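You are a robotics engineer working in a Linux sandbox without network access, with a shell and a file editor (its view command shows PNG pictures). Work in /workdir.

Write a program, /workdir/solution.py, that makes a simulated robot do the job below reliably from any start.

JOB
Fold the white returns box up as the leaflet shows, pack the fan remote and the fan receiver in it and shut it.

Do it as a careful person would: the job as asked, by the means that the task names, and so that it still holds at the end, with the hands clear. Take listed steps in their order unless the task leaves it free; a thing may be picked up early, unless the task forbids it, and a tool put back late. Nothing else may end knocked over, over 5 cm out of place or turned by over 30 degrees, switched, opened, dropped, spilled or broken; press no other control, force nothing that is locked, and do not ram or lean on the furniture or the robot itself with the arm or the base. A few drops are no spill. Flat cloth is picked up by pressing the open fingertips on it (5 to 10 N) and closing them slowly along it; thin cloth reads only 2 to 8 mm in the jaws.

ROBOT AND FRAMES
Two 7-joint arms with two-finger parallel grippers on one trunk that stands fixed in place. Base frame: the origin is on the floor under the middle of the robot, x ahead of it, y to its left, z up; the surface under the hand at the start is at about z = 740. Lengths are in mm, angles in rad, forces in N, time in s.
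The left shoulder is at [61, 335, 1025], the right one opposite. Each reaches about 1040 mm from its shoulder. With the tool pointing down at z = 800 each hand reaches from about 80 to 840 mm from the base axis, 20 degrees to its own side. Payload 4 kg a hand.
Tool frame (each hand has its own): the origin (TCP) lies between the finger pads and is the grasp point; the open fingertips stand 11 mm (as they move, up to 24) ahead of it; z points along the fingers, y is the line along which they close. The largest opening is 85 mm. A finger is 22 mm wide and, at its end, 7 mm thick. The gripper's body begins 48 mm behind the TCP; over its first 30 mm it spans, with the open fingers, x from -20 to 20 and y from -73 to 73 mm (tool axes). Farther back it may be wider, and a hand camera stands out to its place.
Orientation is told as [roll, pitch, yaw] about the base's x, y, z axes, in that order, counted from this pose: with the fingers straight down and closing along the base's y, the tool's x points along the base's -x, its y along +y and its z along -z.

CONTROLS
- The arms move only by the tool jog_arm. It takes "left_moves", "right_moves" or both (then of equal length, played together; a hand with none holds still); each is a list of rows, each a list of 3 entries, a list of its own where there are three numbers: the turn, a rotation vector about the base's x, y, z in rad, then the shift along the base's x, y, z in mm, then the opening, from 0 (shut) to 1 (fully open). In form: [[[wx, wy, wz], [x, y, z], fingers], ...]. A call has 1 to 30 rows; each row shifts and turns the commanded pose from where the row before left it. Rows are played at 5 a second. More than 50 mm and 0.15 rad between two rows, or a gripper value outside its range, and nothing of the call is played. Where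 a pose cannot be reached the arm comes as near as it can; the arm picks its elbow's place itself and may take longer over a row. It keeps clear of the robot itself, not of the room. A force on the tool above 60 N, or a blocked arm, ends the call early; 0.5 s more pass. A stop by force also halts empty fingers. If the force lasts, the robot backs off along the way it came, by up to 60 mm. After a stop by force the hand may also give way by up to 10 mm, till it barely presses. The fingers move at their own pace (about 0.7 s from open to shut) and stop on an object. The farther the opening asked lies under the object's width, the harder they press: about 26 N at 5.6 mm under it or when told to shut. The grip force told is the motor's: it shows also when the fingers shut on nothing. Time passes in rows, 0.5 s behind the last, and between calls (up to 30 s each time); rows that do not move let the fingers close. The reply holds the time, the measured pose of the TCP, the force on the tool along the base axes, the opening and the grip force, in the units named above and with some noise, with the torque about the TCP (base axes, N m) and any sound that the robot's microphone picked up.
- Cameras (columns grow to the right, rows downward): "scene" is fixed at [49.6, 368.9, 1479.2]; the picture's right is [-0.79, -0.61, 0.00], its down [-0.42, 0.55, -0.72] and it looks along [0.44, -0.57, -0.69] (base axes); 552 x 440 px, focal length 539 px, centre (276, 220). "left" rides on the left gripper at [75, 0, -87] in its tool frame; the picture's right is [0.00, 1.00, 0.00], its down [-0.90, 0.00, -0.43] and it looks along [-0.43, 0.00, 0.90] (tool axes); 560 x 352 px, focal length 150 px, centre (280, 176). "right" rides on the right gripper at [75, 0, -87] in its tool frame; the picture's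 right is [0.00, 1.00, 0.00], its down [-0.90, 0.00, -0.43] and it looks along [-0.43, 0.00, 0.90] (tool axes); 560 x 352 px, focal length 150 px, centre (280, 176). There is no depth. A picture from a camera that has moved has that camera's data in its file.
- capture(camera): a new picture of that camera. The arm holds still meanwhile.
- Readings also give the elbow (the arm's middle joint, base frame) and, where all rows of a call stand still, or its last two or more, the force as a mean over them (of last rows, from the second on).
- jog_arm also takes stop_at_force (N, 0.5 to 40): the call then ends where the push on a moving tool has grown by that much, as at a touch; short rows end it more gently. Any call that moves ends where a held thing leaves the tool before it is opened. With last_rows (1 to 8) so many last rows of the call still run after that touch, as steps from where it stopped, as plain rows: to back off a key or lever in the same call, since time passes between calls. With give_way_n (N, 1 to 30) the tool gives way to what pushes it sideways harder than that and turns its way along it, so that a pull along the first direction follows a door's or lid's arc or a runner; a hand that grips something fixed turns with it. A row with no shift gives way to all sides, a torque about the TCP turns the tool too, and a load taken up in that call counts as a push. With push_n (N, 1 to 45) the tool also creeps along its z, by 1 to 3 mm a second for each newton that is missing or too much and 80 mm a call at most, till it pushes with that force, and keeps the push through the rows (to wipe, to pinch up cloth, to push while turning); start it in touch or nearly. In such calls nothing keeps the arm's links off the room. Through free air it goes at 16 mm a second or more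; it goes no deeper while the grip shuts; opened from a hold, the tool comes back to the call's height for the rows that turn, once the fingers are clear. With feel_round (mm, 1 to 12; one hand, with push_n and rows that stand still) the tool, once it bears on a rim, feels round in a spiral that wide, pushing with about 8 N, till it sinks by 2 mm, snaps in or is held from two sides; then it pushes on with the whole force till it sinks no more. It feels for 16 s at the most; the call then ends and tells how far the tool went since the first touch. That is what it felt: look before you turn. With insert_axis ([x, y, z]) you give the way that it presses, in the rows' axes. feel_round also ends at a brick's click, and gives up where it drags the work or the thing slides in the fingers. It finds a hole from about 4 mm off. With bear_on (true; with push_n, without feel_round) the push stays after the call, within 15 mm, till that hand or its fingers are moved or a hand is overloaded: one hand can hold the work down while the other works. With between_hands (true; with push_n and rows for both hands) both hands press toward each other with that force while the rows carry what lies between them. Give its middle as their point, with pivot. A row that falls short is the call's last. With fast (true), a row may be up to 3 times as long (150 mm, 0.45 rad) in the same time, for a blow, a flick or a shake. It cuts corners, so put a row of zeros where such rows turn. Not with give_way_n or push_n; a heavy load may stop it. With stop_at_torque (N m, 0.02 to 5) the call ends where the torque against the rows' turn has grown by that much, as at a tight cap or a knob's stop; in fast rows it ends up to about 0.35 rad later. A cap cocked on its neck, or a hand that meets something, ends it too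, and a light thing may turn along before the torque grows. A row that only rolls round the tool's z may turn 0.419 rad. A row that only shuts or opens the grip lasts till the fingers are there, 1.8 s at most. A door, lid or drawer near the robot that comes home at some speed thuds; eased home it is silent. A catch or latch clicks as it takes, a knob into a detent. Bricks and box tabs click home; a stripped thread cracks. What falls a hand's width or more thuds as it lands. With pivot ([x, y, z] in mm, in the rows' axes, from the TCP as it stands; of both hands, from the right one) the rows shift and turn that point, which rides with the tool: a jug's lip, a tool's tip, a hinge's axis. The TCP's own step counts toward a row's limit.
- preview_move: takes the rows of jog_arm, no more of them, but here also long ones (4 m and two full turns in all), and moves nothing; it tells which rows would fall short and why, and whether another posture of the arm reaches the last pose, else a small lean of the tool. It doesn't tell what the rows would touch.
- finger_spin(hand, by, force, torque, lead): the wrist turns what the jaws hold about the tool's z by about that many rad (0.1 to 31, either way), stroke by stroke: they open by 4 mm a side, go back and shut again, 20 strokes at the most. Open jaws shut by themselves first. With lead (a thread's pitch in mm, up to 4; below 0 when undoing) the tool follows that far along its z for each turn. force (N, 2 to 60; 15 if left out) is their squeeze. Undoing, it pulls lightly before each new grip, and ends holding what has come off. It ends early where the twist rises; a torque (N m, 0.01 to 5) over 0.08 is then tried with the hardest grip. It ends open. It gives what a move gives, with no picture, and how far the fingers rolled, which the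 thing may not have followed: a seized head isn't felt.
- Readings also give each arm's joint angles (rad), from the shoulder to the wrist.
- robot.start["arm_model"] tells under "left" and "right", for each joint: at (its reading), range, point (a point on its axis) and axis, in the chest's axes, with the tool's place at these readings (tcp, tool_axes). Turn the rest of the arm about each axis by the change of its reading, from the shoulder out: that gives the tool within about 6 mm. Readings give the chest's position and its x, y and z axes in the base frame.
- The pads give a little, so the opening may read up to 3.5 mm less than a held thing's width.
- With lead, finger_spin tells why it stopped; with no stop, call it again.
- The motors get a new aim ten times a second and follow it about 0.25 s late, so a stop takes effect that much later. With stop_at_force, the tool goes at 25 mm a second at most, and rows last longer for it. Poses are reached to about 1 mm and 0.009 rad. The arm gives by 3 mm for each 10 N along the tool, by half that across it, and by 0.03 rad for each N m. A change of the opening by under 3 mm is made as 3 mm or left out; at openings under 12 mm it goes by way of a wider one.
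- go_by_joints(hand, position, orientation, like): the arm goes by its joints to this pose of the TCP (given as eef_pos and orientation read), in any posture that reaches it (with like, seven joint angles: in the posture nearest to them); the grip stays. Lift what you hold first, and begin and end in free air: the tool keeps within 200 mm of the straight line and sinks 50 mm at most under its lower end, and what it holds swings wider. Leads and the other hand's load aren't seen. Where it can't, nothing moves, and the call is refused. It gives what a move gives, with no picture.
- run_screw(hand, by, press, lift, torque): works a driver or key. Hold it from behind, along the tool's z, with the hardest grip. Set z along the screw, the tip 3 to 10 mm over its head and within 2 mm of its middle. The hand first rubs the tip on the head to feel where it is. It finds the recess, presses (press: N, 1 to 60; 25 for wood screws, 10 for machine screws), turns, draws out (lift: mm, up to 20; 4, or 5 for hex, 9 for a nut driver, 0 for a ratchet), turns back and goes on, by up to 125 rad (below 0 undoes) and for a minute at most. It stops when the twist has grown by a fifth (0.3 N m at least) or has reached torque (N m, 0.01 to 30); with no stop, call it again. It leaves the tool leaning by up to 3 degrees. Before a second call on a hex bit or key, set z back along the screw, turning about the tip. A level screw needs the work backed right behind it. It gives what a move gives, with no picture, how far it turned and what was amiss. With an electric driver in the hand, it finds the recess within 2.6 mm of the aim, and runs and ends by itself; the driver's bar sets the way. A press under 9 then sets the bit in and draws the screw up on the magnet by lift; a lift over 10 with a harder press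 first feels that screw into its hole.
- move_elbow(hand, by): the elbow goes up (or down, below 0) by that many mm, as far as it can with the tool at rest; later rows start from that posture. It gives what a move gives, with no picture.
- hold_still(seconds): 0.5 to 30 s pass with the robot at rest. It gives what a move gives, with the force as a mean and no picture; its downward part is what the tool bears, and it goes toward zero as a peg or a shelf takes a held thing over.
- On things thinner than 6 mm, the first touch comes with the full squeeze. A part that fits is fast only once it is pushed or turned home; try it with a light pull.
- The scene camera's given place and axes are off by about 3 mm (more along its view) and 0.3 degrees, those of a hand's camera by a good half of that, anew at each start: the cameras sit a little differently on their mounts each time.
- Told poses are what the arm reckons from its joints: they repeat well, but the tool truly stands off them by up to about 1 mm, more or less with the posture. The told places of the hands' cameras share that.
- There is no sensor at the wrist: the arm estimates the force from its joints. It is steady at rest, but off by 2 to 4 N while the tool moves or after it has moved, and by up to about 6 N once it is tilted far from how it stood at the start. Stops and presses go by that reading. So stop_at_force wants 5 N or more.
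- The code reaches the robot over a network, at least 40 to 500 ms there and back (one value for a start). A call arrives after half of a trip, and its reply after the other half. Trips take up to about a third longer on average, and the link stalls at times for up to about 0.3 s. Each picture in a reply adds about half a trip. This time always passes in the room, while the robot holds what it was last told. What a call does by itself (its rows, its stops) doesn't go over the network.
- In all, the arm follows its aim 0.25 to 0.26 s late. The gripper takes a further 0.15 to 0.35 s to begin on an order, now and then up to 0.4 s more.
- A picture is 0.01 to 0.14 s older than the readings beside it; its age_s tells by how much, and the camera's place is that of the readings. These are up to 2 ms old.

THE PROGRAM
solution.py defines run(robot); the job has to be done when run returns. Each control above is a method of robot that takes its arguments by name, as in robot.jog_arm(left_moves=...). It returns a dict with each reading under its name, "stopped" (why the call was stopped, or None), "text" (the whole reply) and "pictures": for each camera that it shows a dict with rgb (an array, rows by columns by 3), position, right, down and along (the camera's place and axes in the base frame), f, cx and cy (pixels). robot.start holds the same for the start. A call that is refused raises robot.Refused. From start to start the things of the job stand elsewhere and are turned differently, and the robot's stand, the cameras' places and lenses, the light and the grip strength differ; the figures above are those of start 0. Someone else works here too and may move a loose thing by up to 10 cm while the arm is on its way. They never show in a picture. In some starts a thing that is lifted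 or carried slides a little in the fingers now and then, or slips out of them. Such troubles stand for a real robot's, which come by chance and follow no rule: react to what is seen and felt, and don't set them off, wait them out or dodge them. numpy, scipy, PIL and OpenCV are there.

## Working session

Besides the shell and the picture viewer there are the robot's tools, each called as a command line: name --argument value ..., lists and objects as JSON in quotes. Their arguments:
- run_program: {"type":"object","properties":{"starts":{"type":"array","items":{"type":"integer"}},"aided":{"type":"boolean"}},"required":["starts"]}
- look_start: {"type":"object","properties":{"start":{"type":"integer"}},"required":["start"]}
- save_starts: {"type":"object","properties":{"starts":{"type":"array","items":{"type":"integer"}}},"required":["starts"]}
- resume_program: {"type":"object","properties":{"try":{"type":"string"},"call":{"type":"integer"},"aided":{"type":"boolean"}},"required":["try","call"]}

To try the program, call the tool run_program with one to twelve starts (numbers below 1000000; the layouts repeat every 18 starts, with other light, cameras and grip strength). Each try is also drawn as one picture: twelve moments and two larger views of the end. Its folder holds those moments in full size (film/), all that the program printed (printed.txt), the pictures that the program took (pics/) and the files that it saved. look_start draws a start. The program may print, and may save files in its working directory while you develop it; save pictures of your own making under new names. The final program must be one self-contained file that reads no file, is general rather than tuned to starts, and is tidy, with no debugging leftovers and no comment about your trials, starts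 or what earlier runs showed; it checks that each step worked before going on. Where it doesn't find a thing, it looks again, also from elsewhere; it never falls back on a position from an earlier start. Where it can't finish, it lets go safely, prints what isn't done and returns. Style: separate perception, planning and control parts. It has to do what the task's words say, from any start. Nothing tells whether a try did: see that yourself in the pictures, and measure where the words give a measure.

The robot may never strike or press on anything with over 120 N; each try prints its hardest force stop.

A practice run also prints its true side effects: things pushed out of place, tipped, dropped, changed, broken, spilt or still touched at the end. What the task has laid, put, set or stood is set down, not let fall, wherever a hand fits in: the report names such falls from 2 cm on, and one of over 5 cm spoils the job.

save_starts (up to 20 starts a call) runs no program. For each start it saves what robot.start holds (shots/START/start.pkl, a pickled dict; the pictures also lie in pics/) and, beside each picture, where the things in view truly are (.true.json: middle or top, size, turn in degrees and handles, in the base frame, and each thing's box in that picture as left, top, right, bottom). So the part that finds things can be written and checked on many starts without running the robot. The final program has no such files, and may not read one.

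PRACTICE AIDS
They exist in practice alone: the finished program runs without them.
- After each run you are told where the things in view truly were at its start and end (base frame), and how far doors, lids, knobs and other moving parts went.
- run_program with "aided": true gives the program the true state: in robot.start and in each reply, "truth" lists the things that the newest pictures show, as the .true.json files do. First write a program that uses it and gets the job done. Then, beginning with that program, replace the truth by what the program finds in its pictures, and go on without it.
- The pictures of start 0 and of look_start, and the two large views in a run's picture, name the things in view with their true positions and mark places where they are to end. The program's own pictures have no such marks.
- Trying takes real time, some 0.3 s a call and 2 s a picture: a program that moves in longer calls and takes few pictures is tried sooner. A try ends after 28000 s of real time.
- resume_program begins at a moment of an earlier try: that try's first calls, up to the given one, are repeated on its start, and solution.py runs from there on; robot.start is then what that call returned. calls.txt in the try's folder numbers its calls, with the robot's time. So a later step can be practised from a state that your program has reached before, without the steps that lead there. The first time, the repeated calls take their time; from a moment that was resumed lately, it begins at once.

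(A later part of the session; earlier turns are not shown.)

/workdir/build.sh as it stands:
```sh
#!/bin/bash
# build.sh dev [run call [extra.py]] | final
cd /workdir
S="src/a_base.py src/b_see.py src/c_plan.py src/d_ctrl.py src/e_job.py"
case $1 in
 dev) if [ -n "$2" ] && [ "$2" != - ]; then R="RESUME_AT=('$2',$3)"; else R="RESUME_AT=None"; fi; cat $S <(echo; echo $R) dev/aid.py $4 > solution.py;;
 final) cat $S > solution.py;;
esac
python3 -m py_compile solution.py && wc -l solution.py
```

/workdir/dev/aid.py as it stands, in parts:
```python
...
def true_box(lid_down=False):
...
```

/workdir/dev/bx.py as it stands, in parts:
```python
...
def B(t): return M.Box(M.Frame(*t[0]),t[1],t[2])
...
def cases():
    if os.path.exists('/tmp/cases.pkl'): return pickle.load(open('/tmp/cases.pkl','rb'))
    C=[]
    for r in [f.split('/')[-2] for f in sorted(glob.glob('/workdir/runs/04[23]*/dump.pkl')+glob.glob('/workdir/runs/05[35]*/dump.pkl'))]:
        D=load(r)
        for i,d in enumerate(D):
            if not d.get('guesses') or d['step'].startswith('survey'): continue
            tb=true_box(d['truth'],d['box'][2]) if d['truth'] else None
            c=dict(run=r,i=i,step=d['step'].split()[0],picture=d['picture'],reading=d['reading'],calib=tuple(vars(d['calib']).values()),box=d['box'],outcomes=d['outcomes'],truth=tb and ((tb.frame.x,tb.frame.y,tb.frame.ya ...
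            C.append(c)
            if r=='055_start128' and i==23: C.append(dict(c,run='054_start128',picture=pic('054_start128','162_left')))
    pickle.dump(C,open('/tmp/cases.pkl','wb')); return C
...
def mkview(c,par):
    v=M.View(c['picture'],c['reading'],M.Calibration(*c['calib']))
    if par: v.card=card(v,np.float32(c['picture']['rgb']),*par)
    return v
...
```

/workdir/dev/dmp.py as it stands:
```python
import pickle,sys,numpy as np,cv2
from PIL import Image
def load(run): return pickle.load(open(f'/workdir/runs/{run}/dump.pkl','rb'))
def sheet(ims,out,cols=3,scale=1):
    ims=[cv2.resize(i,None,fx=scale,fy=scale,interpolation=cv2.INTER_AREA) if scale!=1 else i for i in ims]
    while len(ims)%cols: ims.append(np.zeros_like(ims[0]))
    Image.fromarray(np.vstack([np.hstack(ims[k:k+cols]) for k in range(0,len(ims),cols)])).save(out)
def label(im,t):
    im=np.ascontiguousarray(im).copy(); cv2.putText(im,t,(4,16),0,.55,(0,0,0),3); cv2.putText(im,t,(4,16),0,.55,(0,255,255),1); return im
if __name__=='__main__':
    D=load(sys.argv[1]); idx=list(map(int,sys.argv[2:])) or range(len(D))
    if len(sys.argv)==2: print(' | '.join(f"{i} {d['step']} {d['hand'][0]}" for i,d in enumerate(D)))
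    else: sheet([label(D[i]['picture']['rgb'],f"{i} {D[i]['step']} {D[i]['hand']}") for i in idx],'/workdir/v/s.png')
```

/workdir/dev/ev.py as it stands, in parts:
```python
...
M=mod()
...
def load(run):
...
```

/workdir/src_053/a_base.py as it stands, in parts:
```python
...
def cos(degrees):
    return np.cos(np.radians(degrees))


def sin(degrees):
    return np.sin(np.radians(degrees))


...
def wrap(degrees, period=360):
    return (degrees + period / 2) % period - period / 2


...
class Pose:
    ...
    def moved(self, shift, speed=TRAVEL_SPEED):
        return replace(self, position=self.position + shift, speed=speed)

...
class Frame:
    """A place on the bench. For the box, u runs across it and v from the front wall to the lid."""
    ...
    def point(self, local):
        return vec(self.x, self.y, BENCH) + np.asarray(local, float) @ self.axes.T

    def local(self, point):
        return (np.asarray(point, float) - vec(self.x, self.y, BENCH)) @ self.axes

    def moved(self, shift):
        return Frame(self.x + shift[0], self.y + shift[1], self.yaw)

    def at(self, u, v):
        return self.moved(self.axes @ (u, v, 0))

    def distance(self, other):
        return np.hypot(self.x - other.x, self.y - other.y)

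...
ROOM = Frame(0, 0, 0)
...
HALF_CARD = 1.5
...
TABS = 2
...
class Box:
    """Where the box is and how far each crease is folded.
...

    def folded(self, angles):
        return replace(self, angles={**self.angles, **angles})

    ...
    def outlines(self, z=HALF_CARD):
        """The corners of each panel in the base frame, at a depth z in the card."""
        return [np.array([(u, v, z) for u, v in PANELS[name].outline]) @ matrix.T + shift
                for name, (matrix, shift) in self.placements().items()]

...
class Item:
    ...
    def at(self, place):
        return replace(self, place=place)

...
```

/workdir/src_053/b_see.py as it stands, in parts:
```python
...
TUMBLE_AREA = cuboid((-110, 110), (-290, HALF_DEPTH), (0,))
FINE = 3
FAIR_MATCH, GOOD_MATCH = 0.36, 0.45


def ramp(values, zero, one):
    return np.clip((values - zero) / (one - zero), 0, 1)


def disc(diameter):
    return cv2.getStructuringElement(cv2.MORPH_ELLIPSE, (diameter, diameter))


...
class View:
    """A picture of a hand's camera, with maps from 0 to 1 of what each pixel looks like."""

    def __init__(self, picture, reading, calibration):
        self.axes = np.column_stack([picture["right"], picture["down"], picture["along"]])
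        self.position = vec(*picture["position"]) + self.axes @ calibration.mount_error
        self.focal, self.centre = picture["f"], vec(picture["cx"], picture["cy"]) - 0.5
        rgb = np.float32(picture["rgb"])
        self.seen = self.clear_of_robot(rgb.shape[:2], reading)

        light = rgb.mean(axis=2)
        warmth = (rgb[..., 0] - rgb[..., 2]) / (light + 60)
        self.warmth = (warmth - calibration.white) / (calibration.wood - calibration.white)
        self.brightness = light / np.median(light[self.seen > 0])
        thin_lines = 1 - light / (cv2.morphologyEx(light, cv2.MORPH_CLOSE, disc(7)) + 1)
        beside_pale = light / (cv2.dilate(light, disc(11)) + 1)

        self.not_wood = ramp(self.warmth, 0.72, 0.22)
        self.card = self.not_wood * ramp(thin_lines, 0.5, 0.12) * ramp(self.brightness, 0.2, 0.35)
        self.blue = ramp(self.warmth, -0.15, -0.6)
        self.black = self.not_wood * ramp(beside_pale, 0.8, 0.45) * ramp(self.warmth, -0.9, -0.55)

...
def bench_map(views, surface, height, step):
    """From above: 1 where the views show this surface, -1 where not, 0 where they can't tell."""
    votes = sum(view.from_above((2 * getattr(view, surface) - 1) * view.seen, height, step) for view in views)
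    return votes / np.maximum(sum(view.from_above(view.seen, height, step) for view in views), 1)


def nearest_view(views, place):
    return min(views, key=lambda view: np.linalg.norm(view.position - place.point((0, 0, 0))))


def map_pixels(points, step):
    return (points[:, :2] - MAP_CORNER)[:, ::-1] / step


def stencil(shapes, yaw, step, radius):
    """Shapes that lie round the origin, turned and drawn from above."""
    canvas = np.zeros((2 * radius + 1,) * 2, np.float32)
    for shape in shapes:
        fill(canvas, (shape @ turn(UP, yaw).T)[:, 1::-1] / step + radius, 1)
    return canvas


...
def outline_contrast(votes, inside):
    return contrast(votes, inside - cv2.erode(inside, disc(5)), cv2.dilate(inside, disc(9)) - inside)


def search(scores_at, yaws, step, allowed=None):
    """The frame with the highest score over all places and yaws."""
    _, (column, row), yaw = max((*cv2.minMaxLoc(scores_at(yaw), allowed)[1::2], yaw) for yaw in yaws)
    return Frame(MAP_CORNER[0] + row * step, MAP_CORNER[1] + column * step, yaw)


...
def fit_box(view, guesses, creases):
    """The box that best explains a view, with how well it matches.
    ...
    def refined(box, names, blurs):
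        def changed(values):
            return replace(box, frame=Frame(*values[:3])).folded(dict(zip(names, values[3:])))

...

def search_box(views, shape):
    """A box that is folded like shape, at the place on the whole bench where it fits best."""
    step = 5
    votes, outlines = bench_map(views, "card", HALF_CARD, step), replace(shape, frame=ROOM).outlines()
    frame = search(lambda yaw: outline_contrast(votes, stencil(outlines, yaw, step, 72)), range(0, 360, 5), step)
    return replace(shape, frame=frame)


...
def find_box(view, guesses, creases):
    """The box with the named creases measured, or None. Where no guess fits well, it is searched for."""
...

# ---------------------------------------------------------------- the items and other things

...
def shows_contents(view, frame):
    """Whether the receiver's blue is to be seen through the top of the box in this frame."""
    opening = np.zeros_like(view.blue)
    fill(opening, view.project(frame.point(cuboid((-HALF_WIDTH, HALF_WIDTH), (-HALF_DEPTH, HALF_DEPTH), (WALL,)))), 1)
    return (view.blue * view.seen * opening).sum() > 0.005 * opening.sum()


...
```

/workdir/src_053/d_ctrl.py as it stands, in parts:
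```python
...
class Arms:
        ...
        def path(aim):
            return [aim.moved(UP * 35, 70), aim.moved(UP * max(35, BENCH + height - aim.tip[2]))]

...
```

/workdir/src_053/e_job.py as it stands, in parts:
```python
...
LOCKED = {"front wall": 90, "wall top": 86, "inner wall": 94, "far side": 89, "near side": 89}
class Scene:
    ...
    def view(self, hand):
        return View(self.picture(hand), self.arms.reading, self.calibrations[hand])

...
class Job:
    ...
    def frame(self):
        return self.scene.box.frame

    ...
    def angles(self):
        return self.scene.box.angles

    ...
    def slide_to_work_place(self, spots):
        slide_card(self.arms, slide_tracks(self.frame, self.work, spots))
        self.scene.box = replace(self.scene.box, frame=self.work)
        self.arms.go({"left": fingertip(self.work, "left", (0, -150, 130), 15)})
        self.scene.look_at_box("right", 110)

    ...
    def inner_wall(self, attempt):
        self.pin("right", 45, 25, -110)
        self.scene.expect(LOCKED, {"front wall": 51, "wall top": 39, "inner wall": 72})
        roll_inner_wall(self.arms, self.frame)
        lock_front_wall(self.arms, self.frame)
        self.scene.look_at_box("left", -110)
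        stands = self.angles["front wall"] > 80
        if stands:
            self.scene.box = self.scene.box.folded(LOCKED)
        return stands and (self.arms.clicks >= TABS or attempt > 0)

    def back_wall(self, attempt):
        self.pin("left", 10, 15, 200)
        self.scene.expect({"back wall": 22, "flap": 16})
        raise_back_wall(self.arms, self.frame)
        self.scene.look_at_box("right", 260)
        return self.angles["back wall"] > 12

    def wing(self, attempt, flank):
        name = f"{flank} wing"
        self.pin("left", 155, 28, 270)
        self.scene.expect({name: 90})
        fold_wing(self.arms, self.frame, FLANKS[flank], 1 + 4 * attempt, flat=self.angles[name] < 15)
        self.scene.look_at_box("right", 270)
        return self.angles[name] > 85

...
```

```bash
cd /workdir && python3 - <<'E'
s=open('src/b_see.py').read()
old=s[s.index("        thin_lines = 1 - light"):s.index("        self.blue = ")]
new='''        shade = ramp(self.brightness, 0.95, 0.45)
        brown_lines = cv2.morphologyEx(self.warmth, cv2.MORPH_TOPHAT, disc(7))
        beside_pale = light / (cv2.dilate(light, disc(11)) + 1)

        self.not_wood = ramp(self.warmth, 0.72, 0.22)
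        pale = ramp(self.warmth - SHADE_WARMTH * shade, 0.65, 0.32)
        self.card = pale * ramp(brown_lines, 0.25, 0.08) * ramp(self.brightness, 0.2, 0.35)
'''
s=s.replace(old,new)
s=s.replace("FINE = 3\n","FINE = 3\nSHADE_WARMTH = 0.3\n")
s=s.replace('''    """A picture of a hand's camera, with maps from 0 to 1 of what each pixel looks like."""''','''    """A picture of a hand's camera, with maps from 0 to 1 of what each pixel looks like.

    Card is told from the bench by being less warm in colour. In the shade both look warmer.
    """''')
open('src/b_see.py','w').write(s)
E
sed -n 30,68p src/b_see.py; cd dev; export OMP_NUM_THREADS=1 OPENBLAS_NUM_THREADS=1; timeout 570 python3 bx.py all None
```

```text
    palm = np.vstack([cuboid((-23, 23), (-70, 70), (-45,)), cuboid((-34, 34), (-70, 70), (-66, -80))])
    body = [palm, cuboid((20, 104), (-26, 26), (-62, -112))]
    return fingers + body + [cuboid((-50, 50), (-50, 50), (-z, -z - 40)) for z in range(80, 340, 40)]


@dataclass(frozen=True)
class Calibration:
    """How far a camera sits off its told place, in its own axes, and how warm card and wood look to it."""
    mount_error: tuple = (0, 0, 0)
    white: float = 0.0
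    wood: float = 1.0


class View:
    """A picture of a hand's camera, with maps from 0 to 1 of what each pixel looks like.

    Card is told from the bench by being less warm in colour. In the shade both look warmer.
    """

    def __init__(self, picture, reading, calibration):
        self.axes = np.column_stack([picture["right"], picture["down"], picture["along"]])
        self.position = vec(*picture["position"]) + self.axes @ calibration.mount_error
        self.focal, self.centre = picture["f"], vec(picture["cx"], picture["cy"]) - 0.5
        rgb = np.float32(picture["rgb"])
        self.seen = self.clear_of_robot(rgb.shape[:2], reading)

        light = rgb.mean(axis=2)
        warmth = (rgb[..., 0] - rgb[..., 2]) / (light + 60)
        self.warmth = (warmth - calibration.white) / (calibration.wood - calibration.white)
        self.brightness = light / np.median(light[self.seen > 0])
        shade = ramp(self.brightness, 0.95, 0.45)
        brown_lines = cv2.morphologyEx(self.warmth, cv2.MORPH_TOPHAT, disc(7))
        beside_pale = light / (cv2.dilate(light, disc(11)) + 1)

        self.not_wood = ramp(self.warmth, 0.72, 0.22)
        pale = ramp(self.warmth - SHADE_WARMTH * shade, 0.65, 0.32)
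        self.card = pale * ramp(brown_lines, 0.25, 0.08) * ramp(self.brightness, 0.2, 0.35)
        self.blue = ramp(self.warmth, -0.15, -0.6)
        self.black = self.not_wood * ramp(beside_pale, 0.8, 0.45) * ramp(self.warmth, -0.9, -0.55)
== None
lay_ready   n80 m 0.03/0.86 e mean [-0.9 -0.8  0.3] max [28.8  5.1  6.5] 
side        n100 m 0.78/0.89 e mean [ 0.2 -1.   0.1] max [1.9 2.8 0.4] S-3..+0
ear         n150 m 0.69/0.85 e mean [0.7 0.2 0.2] max [2.9 2.7 0.5] BE-1..+2 S-2..+1 FE-2..-0
upright     n50 m 0.73/0.84 e mean [0.8 0.7 0.2] max [2.5 2.  0.5] S-2..+0
front_wall  n26 m 0.66/0.84 e mean [0.8 1.4 0.1] max [2.6 3.7 0.6] FRONT+2..+9 IW-7..+12
inner_wall  n26 m 0.73/0.87 e mean [ 1.7  0.9 -0.1] max [3.1 2.6 0.4] FRONT+0..+3 WT-65..+4 IW-2..+2 S-2..+2
back_wall   n75 m 0.76/0.82 e mean [ 0.6 -1.5 -0.1] max [1.8 3.8 0.4] BW+0..+3 FLAP-3..+4
wing        n100 m 0.69/0.77 e mean [ 0.2 -2.2  0. ] max [1.9 4.2 0.4] W-4..-1
flap        n25 m 0.71/0.74 e mean [ 0.1 -0.8 -0. ] max [1.9 3.  0.3] FLAP-2..+0
pack        n89 m 0.46/0.93 e mean [ 0.6  0.4 -0.1] max [2.  1.7 0.4] BW+0..+2
shut        n23 m 0.72/0.83 e mean [-1.2 -0.2 -0.1] max [2.2 2.  0.3] BW-0..+3 LID-5..+5 FLAP+0..+58 rise -6..4 flap>=83
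```

```bash
cd /workdir/dev && cp /tmp/R_all_None.pkl /tmp/R_new.pkl && python3 - <<'E'
from bx import *
R=pickle.load(open('/tmp/R_new.pkl','rb')); C=cases()
S=collections.defaultdict(list)
for r,c in zip(R,C):
    if r['cr']:
        k=r['cr'][0]; S[r['step'],k].append((r['ang'][k],c['found'][1][k],c['truth'][1][k] if c['truth'] else np.nan))
    if r['m']<0.65 or (r['e'] and np.hypot(*r['e'][:2])>5): print(r['run'],r['i'],r['step'],round(r['m'],2),r['e'] and np.round(r['e'],1))
for k,v in S.items():
    v=np.array(v); print(k,'new',np.sort(v[:,0])[[0,1,2,len(v)//2]].round(1),'old',np.sort(v[:,1])[[0,1,2,len(v)//2]].round(1),'true',np.nanmin(v[:,2]),np.nanmedian(v[:,2]))
E
```

```text
043_start18 9 lay_ready 0.12 [-28.8   5.1   6.5]
043_start31 44 pack 0.46 [ 0.2 -0.7 -0.2]
053_start125 9 lay_ready 0.03 None
('side', 'far side') new [80.8 81.1 81.4 81.9] old [81.6 81.6 81.8 82.3] true 81.8 82.2
('side', 'near side') new [80.2 80.6 80.7 81.5] old [81.7 81.8 82.2 83. ] true 82.1 82.8
('ear', 'far back ear') new [88.6 88.7 88.7 89.4] old [88.8 88.9 88.9 89.8] true 88.8 89.2
('ear', 'near back ear') new [88.9 88.9 89.2 90.1] old [89.3 89.4 89.7 90.4] true 88.9 89.2
('ear', 'far front ear') new [88.2 88.2 88.3 89. ] old [88.  88.3 88.4 89. ] true 88.5 89.2
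('ear', 'near front ear') new [87.6 87.9 88.  88.6] old [88.6 88.8 88.8 89.3] true 88.9 89.1
('upright', 'far side') new [81.4 81.5 81.6 82.5] old [81.8 82.1 82.2 83. ] true 82.3 82.8
('upright', 'near side') new [81.2 81.4 81.6 82.3] old [83.  83.3 83.3 84.2] true 82.6 83.3
('front_wall', 'front wall') new [ 1.7 47.7 47.7 49.5] old [ 0.7 48.5 48.6 50.4] true 0.0 46.05
('inner_wall', 'front wall') new [88.9 90.  90.  91.1] old [89.5 90.  90.2 91.4] true 89.5 89.5
('back_wall', 'back wall') new [22.8 22.9 22.9 23.4] old [22.7 22.8 22.8 23.3] true 21.0 22.0
('wing', 'far wing') new [85.  86.2 86.6 87.7] old [85.5 86.7 86.7 88. ] true 88.2 89.7
('wing', 'near wing') new [85.8 85.8 86.1 87.9] old [87.7 88.5 88.8 90.5] true 89.6 90.3
('flap', 'flap') new [49.  49.1 49.2 50.1] old [48.7 49.5 49.8 51.3] true 49.4 51.4
('pack', 'back wall') new [ 4.5 25.2 25.2 26.2] old [ 7.2 25.  25.1 26.1] true 3.3 24.8
('shut', 'back wall') new [87.2 87.4 87.6 88.7] old [88.8 88.9 89.2 90.2] true 87.6 87.6
```

```bash
cd /workdir && sed -i 's/return self.angles\[name\] > 85/return self.angles[name] > 83/' src/e_job.py && cd dev && cat > r4.py <<'E'
from bx import *
from dataclasses import replace
C=cases()[5::9]
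def f(k):
    c=C[k]; rng=np.random.default_rng(k); v=mkview(c,None); box=B(c['box']); t=B(c['found']).frame
    a=rng.uniform(0,360); r=rng.uniform(15,90)
    box=replace(box,frame=M.Frame(t.x+r*M.cos(a),t.y+r*M.sin(a),t.yaw+rng.uniform(-12,12)))
    G=[box.folded(o) for o in (*c['outcomes'],{})]; cr=list(c['outcomes'][0]) if c['outcomes'] else []
    b,m=M.fit_box(v,G,cr); b2=M.find_box(v,G,cr) if m<M.GOOD_MATCH else b
    return c['step'],r,m,b.frame.distance(t),b2 and b2.frame.distance(t),c['run'],c['i']
with Pool(2) as p: R=p.map(f,range(len(C)),1)
print(len(R),'first fit wrong:',sorted((round(m,2),round(e),s) for s,r,m,e,*_ in R if e>5)[::-1][:14])
print('finally wrong',[(s,round(m,2),e2 and round(e2),*x) for s,r,m,e,e2,*x in R if e2 is None or e2>5])
E
export OMP_NUM_THREADS=1 OPENBLAS_NUM_THREADS=1; timeout 570 python3 r4.py
```

```text
83 first fit wrong: [(np.float32(0.41), 53, 'shut'), (np.float32(0.4), 58, 'front_wall'), (np.float32(0.35), 64, 'shut'), (np.float32(0.3), 23, 'inner_wall'), (np.float32(0.27), 48, 'wing'), (np.float32(0.25), 71, 'shut'), (np.float32(0.24), 60, 'ear'), (np.float32(0.18), 74, 'ear'), (np.float32(0.18), 69, 'lay_ready'), (np.float32(0.18), 25, 'ear'), (np.float32(0.17), 45, 'side'), (np.float32(0.16), 72, 'front_wall'), (np.float32(0.16), 72, 'ear'), (np.float32(0.16), 57, 'flap')]
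finally wrong [('pack', np.float32(0.02), None, '042_start11', 61), ('flap', np.float32(0.16), None, '042_start7', 43), ('shut', np.float32(0.01), None, '042_start7', 68), ('pack', np.float32(0.11), None, '043_start18', 34), ('wing', np.float32(0.03), 11, '043_start20', 28), ('wing', np.float32(0.0), None, '043_start27', 32), ('pack', np.float32(0.03), None, '043_start28', 42), ('pack', np.float32(0.04), None, '043_start30', 35), ('pack', np.float32(0.02), None, '043_start31', 34), ('pack', np.float32(0.03), None, '043_start34', 40), ('pack', np.float32(0.07), None, '053_start110', 35), ('back_wall', np.float32(0.09), None, '053_start113', 28), ('shut', np.float32(0.35), None, '053_start113', 43), ('wing', np.float32(0.03), None, '053_start116', 32), ('shut', np.float32(0.41), 53, '053_start118', 43), ('shut', np.float32(0.25), None, '055_start128', 41)]
```

```bash
cd /workdir/dev && cat > r5.py <<'E'
from bx import *
from dataclasses import replace
C=cases(); ims=[]
for run,i in(('042_start11',61),('042_start7',43),('043_start18',34),('043_start27',32),('053_start113',28),('053_start113',43)):
    c=[c for c in C if c['run']==run and c['i']==i][0]; v=mkview(c,None); f=B(c['found'])
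    s=M.search_box([v],f); print(c['step'],f.frame,s.frame)
    m=M.bench_map([v],'card',1.5,2); im=np.uint8(np.dstack([m*100+128]*3))
    for b,col in((f,(0,255,0)),(s,(255,0,0))):
        for o in b.outlines(): cv2.polylines(im,[np.int32(M.map_pixels(o,2))],True,col)
    ims.append(label(im[::-1,::-1],c['step']))
sheet(ims,'/workdir/v/s.png',3,.8)
E
python3 r5.py | sed 's/np.float64//g'
```

```text
pack Frame(x=(479.7345560323679), y=(10.654955767779287), yaw=(181.8500290756368)) Frame(x=490, y=-160, yaw=0)
flap Frame(x=(478.63441374090354), y=(9.339238352748607), yaw=(182.59180261558632)) Frame(x=480, y=-225, yaw=0)
pack Frame(x=(485.523195605774), y=(8.290055478230066), yaw=(179.80833447588023)) Frame(x=485, y=-160, yaw=355)
wing Frame(x=(451.69205859989205), y=(7.557068458161824), yaw=(181.9984302502958)) Frame(x=455, y=-240, yaw=0)
back_wall Frame(x=(472.9084457003661), y=(7.461942017235308), yaw=(182.82946133618165)) Frame(x=480, y=-5, yaw=170)
shut Frame(x=(468.46814308422915), y=(10.985042004367681), yaw=(184.8695113010742)) Frame(x=490, y=-35, yaw=95)
```

View /workdir/v/s.png

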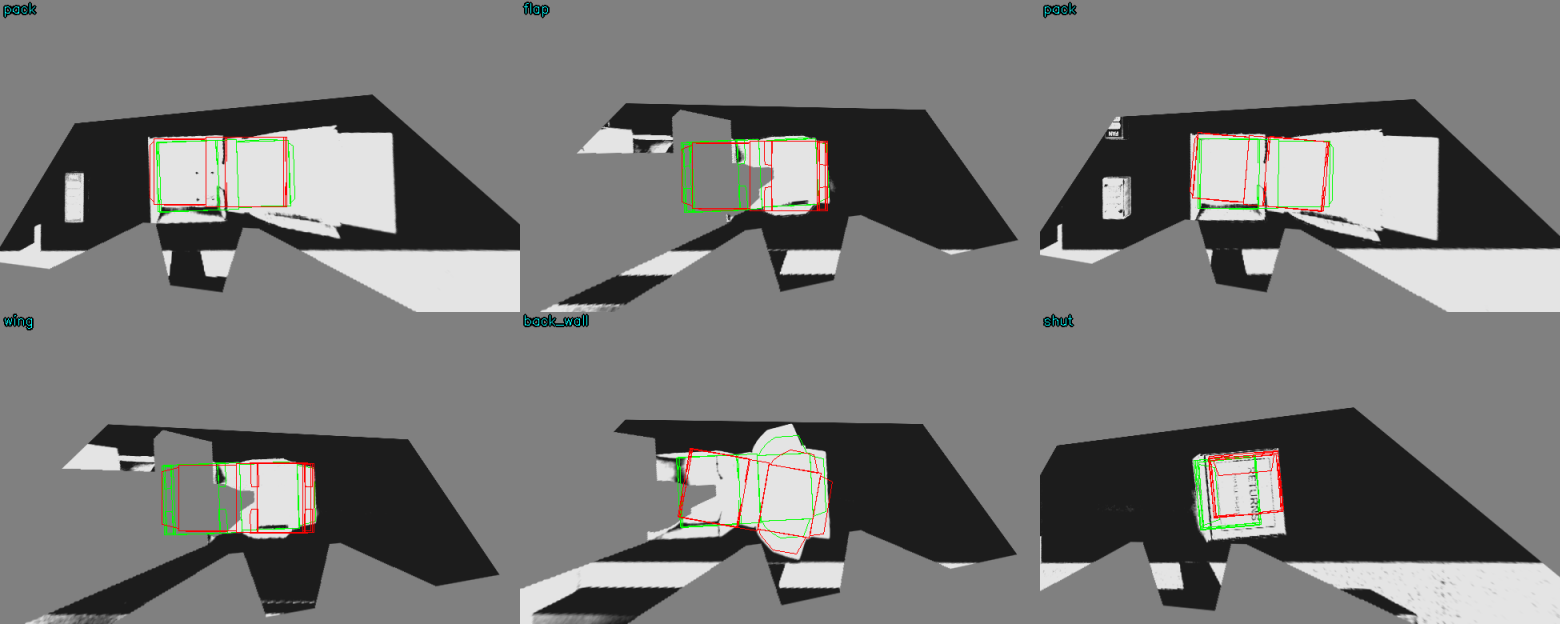

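```bash
cd /workdir && python3 - <<'E'
s=open('src/b_see.py').read()
old=s[s.index("def search_box("):s.index("# ---------------------------------------------------------------- the items and other things")]
new='''def search_box(views, box, yaws):
    """The box at the place on the whole bench where its outline fits best.

    Panels that stand up are drawn as they hide the bench from the first view, at the box's old place.
    """
    step, eye = 5, views[0].position
    votes, origin = bench_map(views, "card", HALF_CARD, step), box.frame.point((0, 0, HALF_CARD))

    def scores(yaw):
        sights = [outline - eye for outline in box.at(replace(box.frame, yaw=yaw)).outlines()]
        shadows = [eye - origin + sight * (origin - eye)[2] / np.minimum(sight[:, 2:], -20) for sight in sights]
        return outline_contrast(votes, stencil(shadows, 0, step, 100))

    return box.at(search(scores, yaws, step))


def find_blank(views):
    """The flat blank, or None."""
    rough = search_box(views, Box(ROOM), range(0, 360, 5))
    box, match = fit_box(nearest_view(views, rough.frame.at(0, 60)), [rough], [])
    return box if match > GOOD_MATCH else None


def find_box(view, guesses, creases):
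    """The box with the named creases measured, or None. Where no guess fits well, it is searched for."""
    box, match = fit_box(view, guesses, creases)
    if match < SURE_MATCH:
        rough, yaws = guesses[0], guesses[0].frame.yaw + np.arange(-70, 71, 5)
        for _ in range(3):
            rough = search_box([view], rough, yaws)
        rival = fit_box(view, [guess.at(rough.frame) for guess in guesses], creases)
        box, match = max((box, match), rival, key=lambda fit: fit[1])
    return box if match > GOOD_MATCH else None


'''
s=s.replace(old,new)
s=s.replace("FAIR_MATCH, GOOD_MATCH = 0.36, 0.45","FAIR_MATCH, GOOD_MATCH, SURE_MATCH = 0.36, 0.45, 0.62")
s=s.replace("return replace(box, frame=Frame(*values[:3])).folded(","return box.at(Frame(*values[:3])).folded(")
open('src/b_see.py','w').write(s)
s=open('src/a_base.py').read()
s=s.replace('''    def folded(self, angles):''','''    def at(self, frame):
        return replace(self, frame=frame)

    def folded(self, angles):''')
open('src/a_base.py','w').write(s)
s=open('src/e_job.py').read()
s=s.replace("self.scene.box = replace(self.scene.box, frame=self.work)","self.scene.box = self.scene.box.at(self.work)")
open('src/e_job.py','w').write(s)
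E
cd dev; sed -i 's/m<M.GOOD_MATCH/m<M.SURE_MATCH/; s/r=rng.uniform(15,90)/r=rng.uniform(15,100)/; s/rng.uniform(-12,12)/rng.uniform(-20,20)/' r4.py; export OMP_NUM_THREADS=1 OPENBLAS_NUM_THREADS=1; time timeout 570 python3 r4.py | sed 's/np.float32//g'
```

```text
83 first fit wrong: [((0.44), 8, 'back_wall'), ((0.4), 55, 'shut'), ((0.38), 15, 'inner_wall'), ((0.34), 72, 'shut'), ((0.23), 20, 'flap'), ((0.21), 72, 'front_wall'), ((0.19), 61, 'flap'), ((0.18), 86, 'shut'), ((0.18), 75, 'ear'), ((0.17), 78, 'lay_ready'), ((0.14), 36, 'ear'), ((0.13), 74, 'wing'), ((0.12), 62, 'inner_wall'), ((0.12), 50, 'wing')]
finally wrong [('shut', (0.18), 7, '055_start128', 41)]
real	3m20.136s
user	6m21.872s
sys	0m0.578s
```

```bash
cd /workdir/dev && cat > r6.py <<'E'
from bx import *
import time
def f(r):
    D=load(r); out=[]
    if D and D[0]['step'].startswith('survey') and D[1]['step'].startswith('survey'):
        V=[view(d) for d in D[:2]]; rough=M.search_box(V,M.Box(M.ROOM),range(0,360,5)); b,m=M.fit_box(M.nearest_view(V,rough.frame.at(0,60)),[rough],[])
        t=true_box(D[1]['truth']) if D[1]['truth'] else (D[1].get('found') and B(D[1]['found']))
        out.append(f"{r[4:]} m{m:.2f}"+(f" e{b.frame.distance(t.frame):.0f}/{M.wrap(b.frame.yaw-t.frame.yaw):.1f}" if t else ''))
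    for i,d in enumerate(D):
        if d['step'].startswith('shut') and d['truth']:
            t=true_box(d['truth'])
            if t and t.lid_rise>4: out.append(f'OPEN {r} {i} {t.lid_rise:.0f}')
    return ' '.join(out)
runs=[x.split('/')[-2] for x in sorted(glob.glob('/workdir/runs/04[1-9]*/dump.pkl')+glob.glob('/workdir/runs/05*/dump.pkl'))]
def g(r):
    try: return f(r)
    except Exception as e: return f'{r} ERR {e}'[:60]
with Pool(2) as p: print(' | '.join(x for x in p.map(g,runs,1) if x))
for c in cases():
    if (c['run'],c['i']) in(('043_start18',9),('053_start125',9),('043_start31',44),('054_start128',23)):
        v=mkview(c,None); box=B(c['box']); G=[box.folded(o) for o in (*c['outcomes'],{})]; cr=list(c['outcomes'][0]) if c['outcomes'] else []
        t0=time.time(); b=M.find_box(v,G,cr); print(c['run'],b and np.round([b.frame.x,b.frame.y,b.frame.yaw],1),np.round(c['found'][0],1),np.round(c['box'][0],1),round(time.time()-t0,1))
E
export OMP_NUM_THREADS=1 OPENBLAS_NUM_THREADS=1; python3 r6.py; sed -i 's/\[5::9\]/[1::9]/' r4.py; timeout 400 python3 r4.py | sed 's/np.float32//g'
```

```text
start14 m0.89 e1/0.1 OPEN 041_start14 41 14 | start17 m0.83 e1/0.3 OPEN 041_start17 44 14 | start3 m0.88 e3/0.3 | start5 m0.95 e2/0.1 OPEN 041_start5 38 13 | start6 m0.98 e2/-0.1 OPEN 041_start6 38 14 | start8 m0.96 e2/-0.0 OPEN 041_start8 42 14 | start0 m0.95 e1/-0.1 | start1 m0.95 e2/-0.1 | start10 m0.95 e1/-0.1 | start11 m0.96 e0/0.1 | start12 m0.99 e3/-0.1 | start7 m0.98 e2/0.3 | start18 m0.96 e1/0.2 | start19 m0.88 e2/0.2 | start20 m0.96 e0/0.0 | start22 m0.95 e1/0.1 | start27 m0.91 e1/0.3 | start28 m0.94 e1/0.1 | start30 m0.93 e2/0.3 | start31 m0.95 e1/-0.0 | start33 m0.96 e2/0.0 | start34 m0.83 e1/-0.1 | OPEN 048_start19 25 18 OPEN 048_start19 26 76 | start108 m0.94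 e1/0.2 | start110 m0.92 e0/-0.0 | start111 m0.91 e0/-0.0 | start112 m0.95 e0/-0.0 | start113 m0.92 e0/-0.0 | start114 m0.95 e0/-0.0 | start115 m0.94 e0/0.0 | start116 m0.96 e0/0.0 | start117 m0.95 e0/-0.1 | start118 m0.93 e0/0.0 | start119 m0.97 e0/-0.0 | start125 m0.87 e0/0.0 | start126 m0.94 e0/-0.0 | start128 m0.96 e2/0.2
043_start18 [510.   -2.8 170.6] [510.   -2.8 170.6] [470.  10. 180.] 1.4
043_start31 [456.2 -45.3 181.6] [456.1 -44.5 181.4] [454.8 -46.6 182. ] 1.7
053_start125 [503.1   7.1 163.1] [502.8   7.  163.1] [470.  10. 180.] 1.1
054_start128 [465.3  16.2 180.6] [464.3  19.4 181. ] [463.1  19.1 180.6] 3.8
83 first fit wrong: [((0.4), 56, 'ear'), ((0.39), 11, 'wing'), ((0.24), 73, 'front_wall'), ((0.22), 25, 'pack'), ((0.22), 5, 'side'), ((0.19), 46, 'wing'), ((0.18), 84, 'pack'), ((0.18), 41, 'wing'), ((0.17), 90, 'front_wall'), ((0.17), 78, 'shut'), ((0.16), 83, 'wing'), ((0.16), 83, 'ear'), ((0.14), 67, 'wing'), ((0.14), 62, 'flap')]
finally wrong []
```

```bash
cd /workdir/dev && cat > r7.py <<'E'
from bx import *
from dataclasses import replace
O=[{"back wall": wall, "lid": lid, "flap": flap} for wall, lid, flap in ((88, 92, 88), (87, 78, 92), (75, 70, 55), (45, 45, 55))]
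ims=[]
for r,i in(('041_start14',41),('041_start17',44),('041_start5',38),('041_start6',38),('041_start8',42),('048_start19',25),('048_start19',26)):
    D=load(r); d=D[i]; t=true_box(d['truth']); v=view(d)
    box=t.at(t.frame.moved((2,4))).folded({"back wall":25,"lid":0,"flap":51})
    G=[box.folded(o) for o in (*O,{})]; b,m=M.fit_box(v,G,list(O[0]))
    print(r,d['hand'],'true',round(t.lid_rise),round(t.angles['flap']),'found',round(b.lid_rise),round(b.angles['flap']),round(float(m),2),round(b.frame.distance(t.frame),1),M.shows_contents(v,b.frame),np.round(t.frame.local(v.position)))
E
python3 r7.py
```

```text
041_start14 left true 14 94 found 15 102 0.68 0.9 False [ -41. -153.  269.]
041_start17 left true 14 95 found 14 108 0.74 1.1 False [ -43. -152.  265.]
041_start5 left true 13 94 found 14 81 0.75 2.5 False [ -39. -152.  267.]
041_start6 left true 14 95 found 14 90 0.77 1.7 False [ -42. -152.  265.]
041_start8 left true 14 94 found 14 108 0.78 1.8 False [ -38. -151.  266.]
048_start19 left true 18 91 found 17 99 0.69 0.2 False [ -40. -153.  265.]
048_start19 left true 76 44 found 79 54 0.62 1.0 True [ -38. -151.  265.]
```

```bash
cd /workdir && python3 - <<'E'
s=open('src/e_job.py').read()
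old=s[s.index('        stands = self.angles["front wall"] > 80'):s.index("    def back_wall(self")]
new='''        signs = [self.arms.clicks >= TABS, self.angles["front wall"] > 80]
        if any(signs):
            self.scene.box = self.scene.box.folded(LOCKED)
        return any(signs) if attempt else all(signs)

'''
s=s.replace(old,new); open('src/e_job.py','w').write(s)
E
cat > dev/pat.py <<'E'
import sys,glob,os
for d in sorted(glob.glob(f'/workdir/runs/{sys.argv[1]}_start*')):
    L=[l.split() for l in open(d+'/calls.txt')]; P=[os.path.basename(f)[:-4] for f in sorted(glob.glob(d+'/pics/*.png'))][3:]
    caps=[i for i,l in enumerate(L) if l[-1]=='capture']; prev=-1; o=[]
    for i,p in zip(caps,P): o.append(p[4]+str(i-prev-1)); prev=i
    print(d[-3:],len(L),' '.join(o))
E
python3 dev/pat.py 054
```

```text
127 232 l1 r0 l1 l1 l8 l1 l1 l8 r1 r5 r1 r5 r1 r3 r8 r8 r4 r4 l2 l3 l4 l4 l4 l4 l9 l21 r2 r3 r7 r2 r3 r8 r8 r5 l3 l1 l1 l8 l1 l1 l1 l8 l1 l13
128 240 l1 r0 l1 l1 l8 l1 l1 l8 r1 r5 r1 r3 r8 r8 r4 r4 l2 l3 l4 l4 l4 l4 l9 l21 l20 l21 l20 l20 l22
129 231 l1 r0 l1 l1 l8 l1 l1 l8 r1 r5 r1 r5 r1 r3 r8 r8 r4 r4 l2 l3 l4 l4 l4 l4 l9 l20 r2 r3 r7 r2 r3 r8 r8 r5 l3 l1 l1 l8 l1 l1 l1 l8 l1 l13
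130 230 l1 r0 l1 l1 l8 l1 l1 l8 r1 r5 r1 r5 r1 r3 r8 r8 r4 r4 l2 l3 l4 l4 l4 l4 l9 l19 r2 r3 r7 r2 r3 r8 r8 r5 l3 l1 l1 l8 l1 l1 l1 l8 l1 l13
132 224 l1 r0 l1 l1 l8 l1 l1 l8 r1 r5 r1 r3 r8 r8 r4 r4 l2 l3 l4 l4 l4 l4 l9 l21 r2 r3 r7 r2 r3 r8 r8 r5 l3 l1 l1 l8 l1 l1 l1 l8 l1 l13
134 233 l1 r0 l1 l1 l8 l1 l1 l8 r1 r5 r1 r5 r1 r3 r8 r8 r4 r4 l2 l3 l4 l4 l4 l4 l9 l22 r2 r3 r7 r2 r3 r8 r8 r5 l3 l1 l1 l8 l1 l1 l1 l8 l1 l13
138 224 l1 r0 l1 l1 l8 l1 l1 l8 r1 r5 r1 r3 r8 r8 r4 r4 l2 l3 l4 l4 l4 l4 l9 l21 r2 r3 r7 r2 r3 r8 r8 r5 l3 l1 l1 l8 l1 l1 l1 l8 l1 l13
139 252 l1 r0 l1 l1 l8 l1 l1 l8 r1 r5 r1 r3 r8 r8 r4 r4 l2 l3 l4 l4 l4 l4 l9 l21 r2 r3 r7 r2 r3 r8 r8 r5 l3 l1 l1 l5 l1 l1 l1 l1 l8 l1 l1 l1 l8 l1 l13 l13
140 243 l1 r0 l1 l1 l8 l1 l1 l8 r1 r5 r1 r5 r1 r3 r8 r8 r4 r4 l2 l3 l4 l4 l4 l4 l9 l20 r2 r3 r7 r2 r3 r8 r8 r5 l3 l1 l1 l8 l1 l1 l1 l5 l1 l1 l1 l8 l1 l13
141 222 l1 r0 l1 l1 l8 l1 l1 l8 r1 r5 r1 r3 r8 r8 r4 r4 l2 l3 l4 l4 l4 l4 l9 l19 r2 r3 r7 r2 r3 r8 r8 r5 l3 l1 l1 l8 l1 l1 l1 l8 l1 l13
142 244 l1 r0 l1 l1 l8 l1 l1 l8 r1 r5 r1 r3 r8 r8 r4 r4 l2 l3 l4 l4 l4 l4 l9 l22 r2 r3 r7 r2 r3 r8 r8 r5 l3 l1 l1 l10 l1 l1 l1 l1 l8 l1 l1 l1 l8 l1 l13
143 233 l1 r0 l1 l1 l8 l1 l1 l8 r1 r5 r1 r5 r1 r3 r8 r8 r4 r4 l2 l3 l4 l4 l4 l4 l9 l22 r2 r3 r7 r2 r3 r8 r8 r5 l3 l1 l1 l8 l1 l1 l1 l8 l1 l13
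```

```bash
cd /workdir && cat > dev/tail.py <<'E'
# tail.py run:first:last ...  -> crops of the program's pictures (negative indices)
import sys,glob,numpy as np
from dmp import *
ims=[]
for a in sys.argv[2:]:
    r,*idx=a.split(':'); F=sorted(glob.glob(f'/workdir/runs/{r}/pics/*.png'))
    for i in idx: ims.append(label(np.array(Image.open(F[int(i)]).convert('RGB'))[:260,110:450],r[-3:]+' '+F[int(i)].split('/')[-1][:5]))
sheet(ims,'/workdir/v/s.png',int(sys.argv[1]))
E
cd dev && python3 tail.py 5 054_start139:-14:-13:-12:-11:-10:-8:-3:-2:-1 054_start140:-9:-8:-7:-6:-5:-2 054_start142:-13:-12:-11:-10:-9:-8:-7:-2:-1
```

```text
(no output)
```

View /workdir/v/s.png

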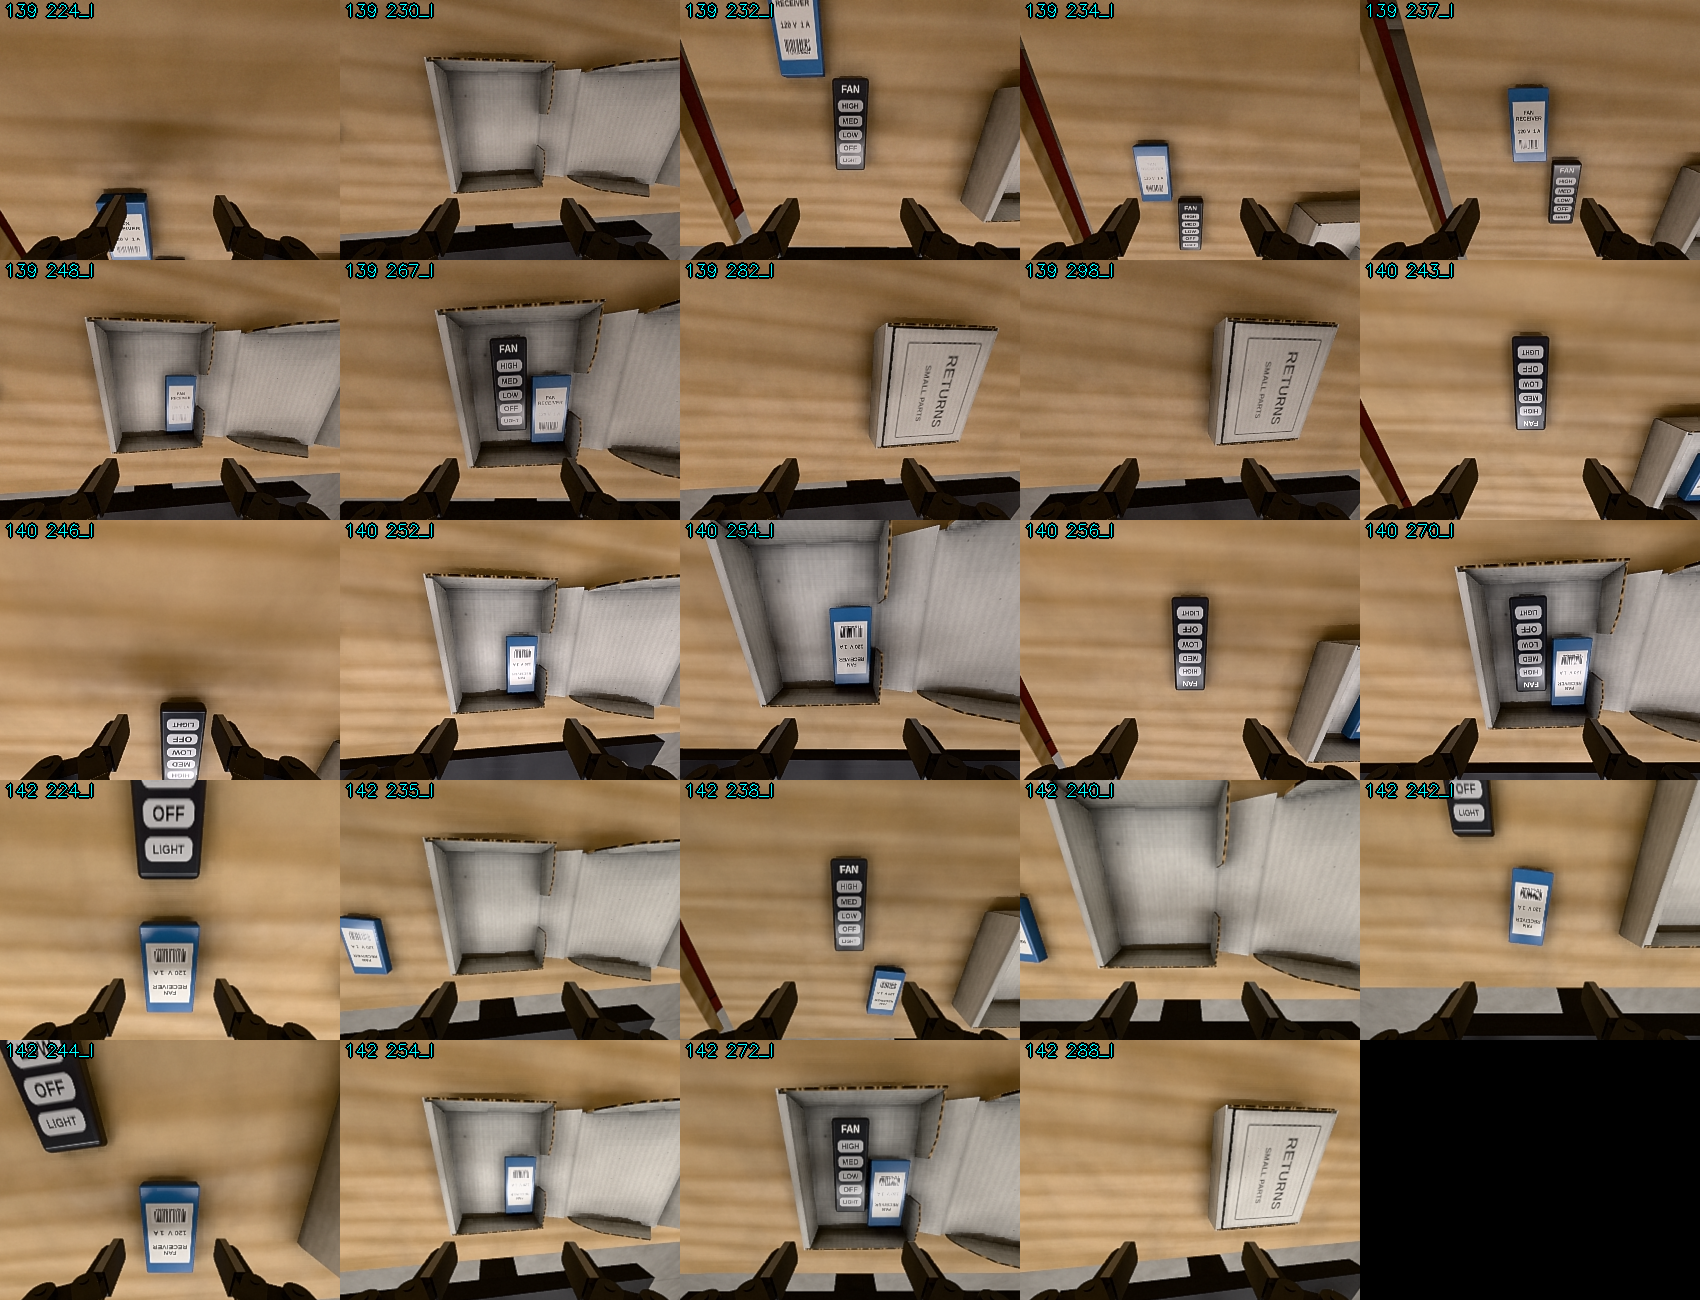

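```bash
cd /workdir
./build.sh final && awk 'length>120' solution.py | wc -l && head -30 dev/mock.py; ./build.sh dev - -
```

```text
1688 solution.py
0
"""kinematic dry run: perfect robot, vision returns the guess; reports IK margins and time"""
import sys,pickle,numpy as np,types
sys.path.insert(0,'/workdir'); sys.path.insert(0,'/workdir/dev')
from tr import truth,start
from lib0 import Kin
from scipy.spatial.transform import Rotation as Rot
src=''.join(open(f'/workdir/src/{n}.py').read() for n in('a_base','b_see','c_plan','d_ctrl','e_job'))
def dry(i,verbose=False):
    M=types.ModuleType('m'); sys.modules['m']=M; exec(compile(src,'sol','exec'),M.__dict__)
    st=start(i); T=truth(i); M.shows_contents=lambda *a: False
    kin={h:Kin(st,h) for h in M.HANDS}; worst={}
    class R:
        class Refused(Exception): pass
        start=st
        def __init__(s):
            s.p={h:np.array(st[h+'_eef_pos'],float) for h in M.HANDS}; s.R={h:Rot.from_euler('xyz',st[h+'_orientation']).as_matrix()@np.diag([-1.,1,-1]) for h in M.HANDS}
            s.w={h:85. for h in M.HANDS}; s.t=0; s.n=0; s.pics=0; s.step=''
        def rep(s):
            s.n+=1; r={'time':s.t,'stopped':None,'text':'heard: click','pictures':{'left':None,'right':None,'scene':None}}
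            for h in M.HANDS:
                r[h+'_eef_pos']=list(s.p[h]); r[h+'_orientation']=list(Rot.from_matrix(s.R[h]@np.diag([-1.,1,-1])).as_euler('xyz')); r[h+'_width']=s.w[h]; r[h+'_ft_force']=[0,0,30]; r[h+'_joint angles']=st[h+'_joint angles']
            return r
        def jog_arm(s,left_moves=None,right_moves=None,**k):
            assert not(left_moves and right_moves) or len(left_moves)==len(right_moves)
            for h,rows in(('left',left_moves),('right',right_moves)):
                for w,d,g in rows or []:
                    assert np.linalg.norm(w)<=.15 and np.linalg.norm(d)<=50 and 0<=g<=1,(w,d,g)
                    s.p[h]=s.p[h]+d; s.R[h]=Rot.from_rotvec(w).as_matrix()@s.R[h]; s.w[h]=g*85
                    if round(g*85) in(42,37): s.w[h]+=8
                if rows:
1814 solution.py
```

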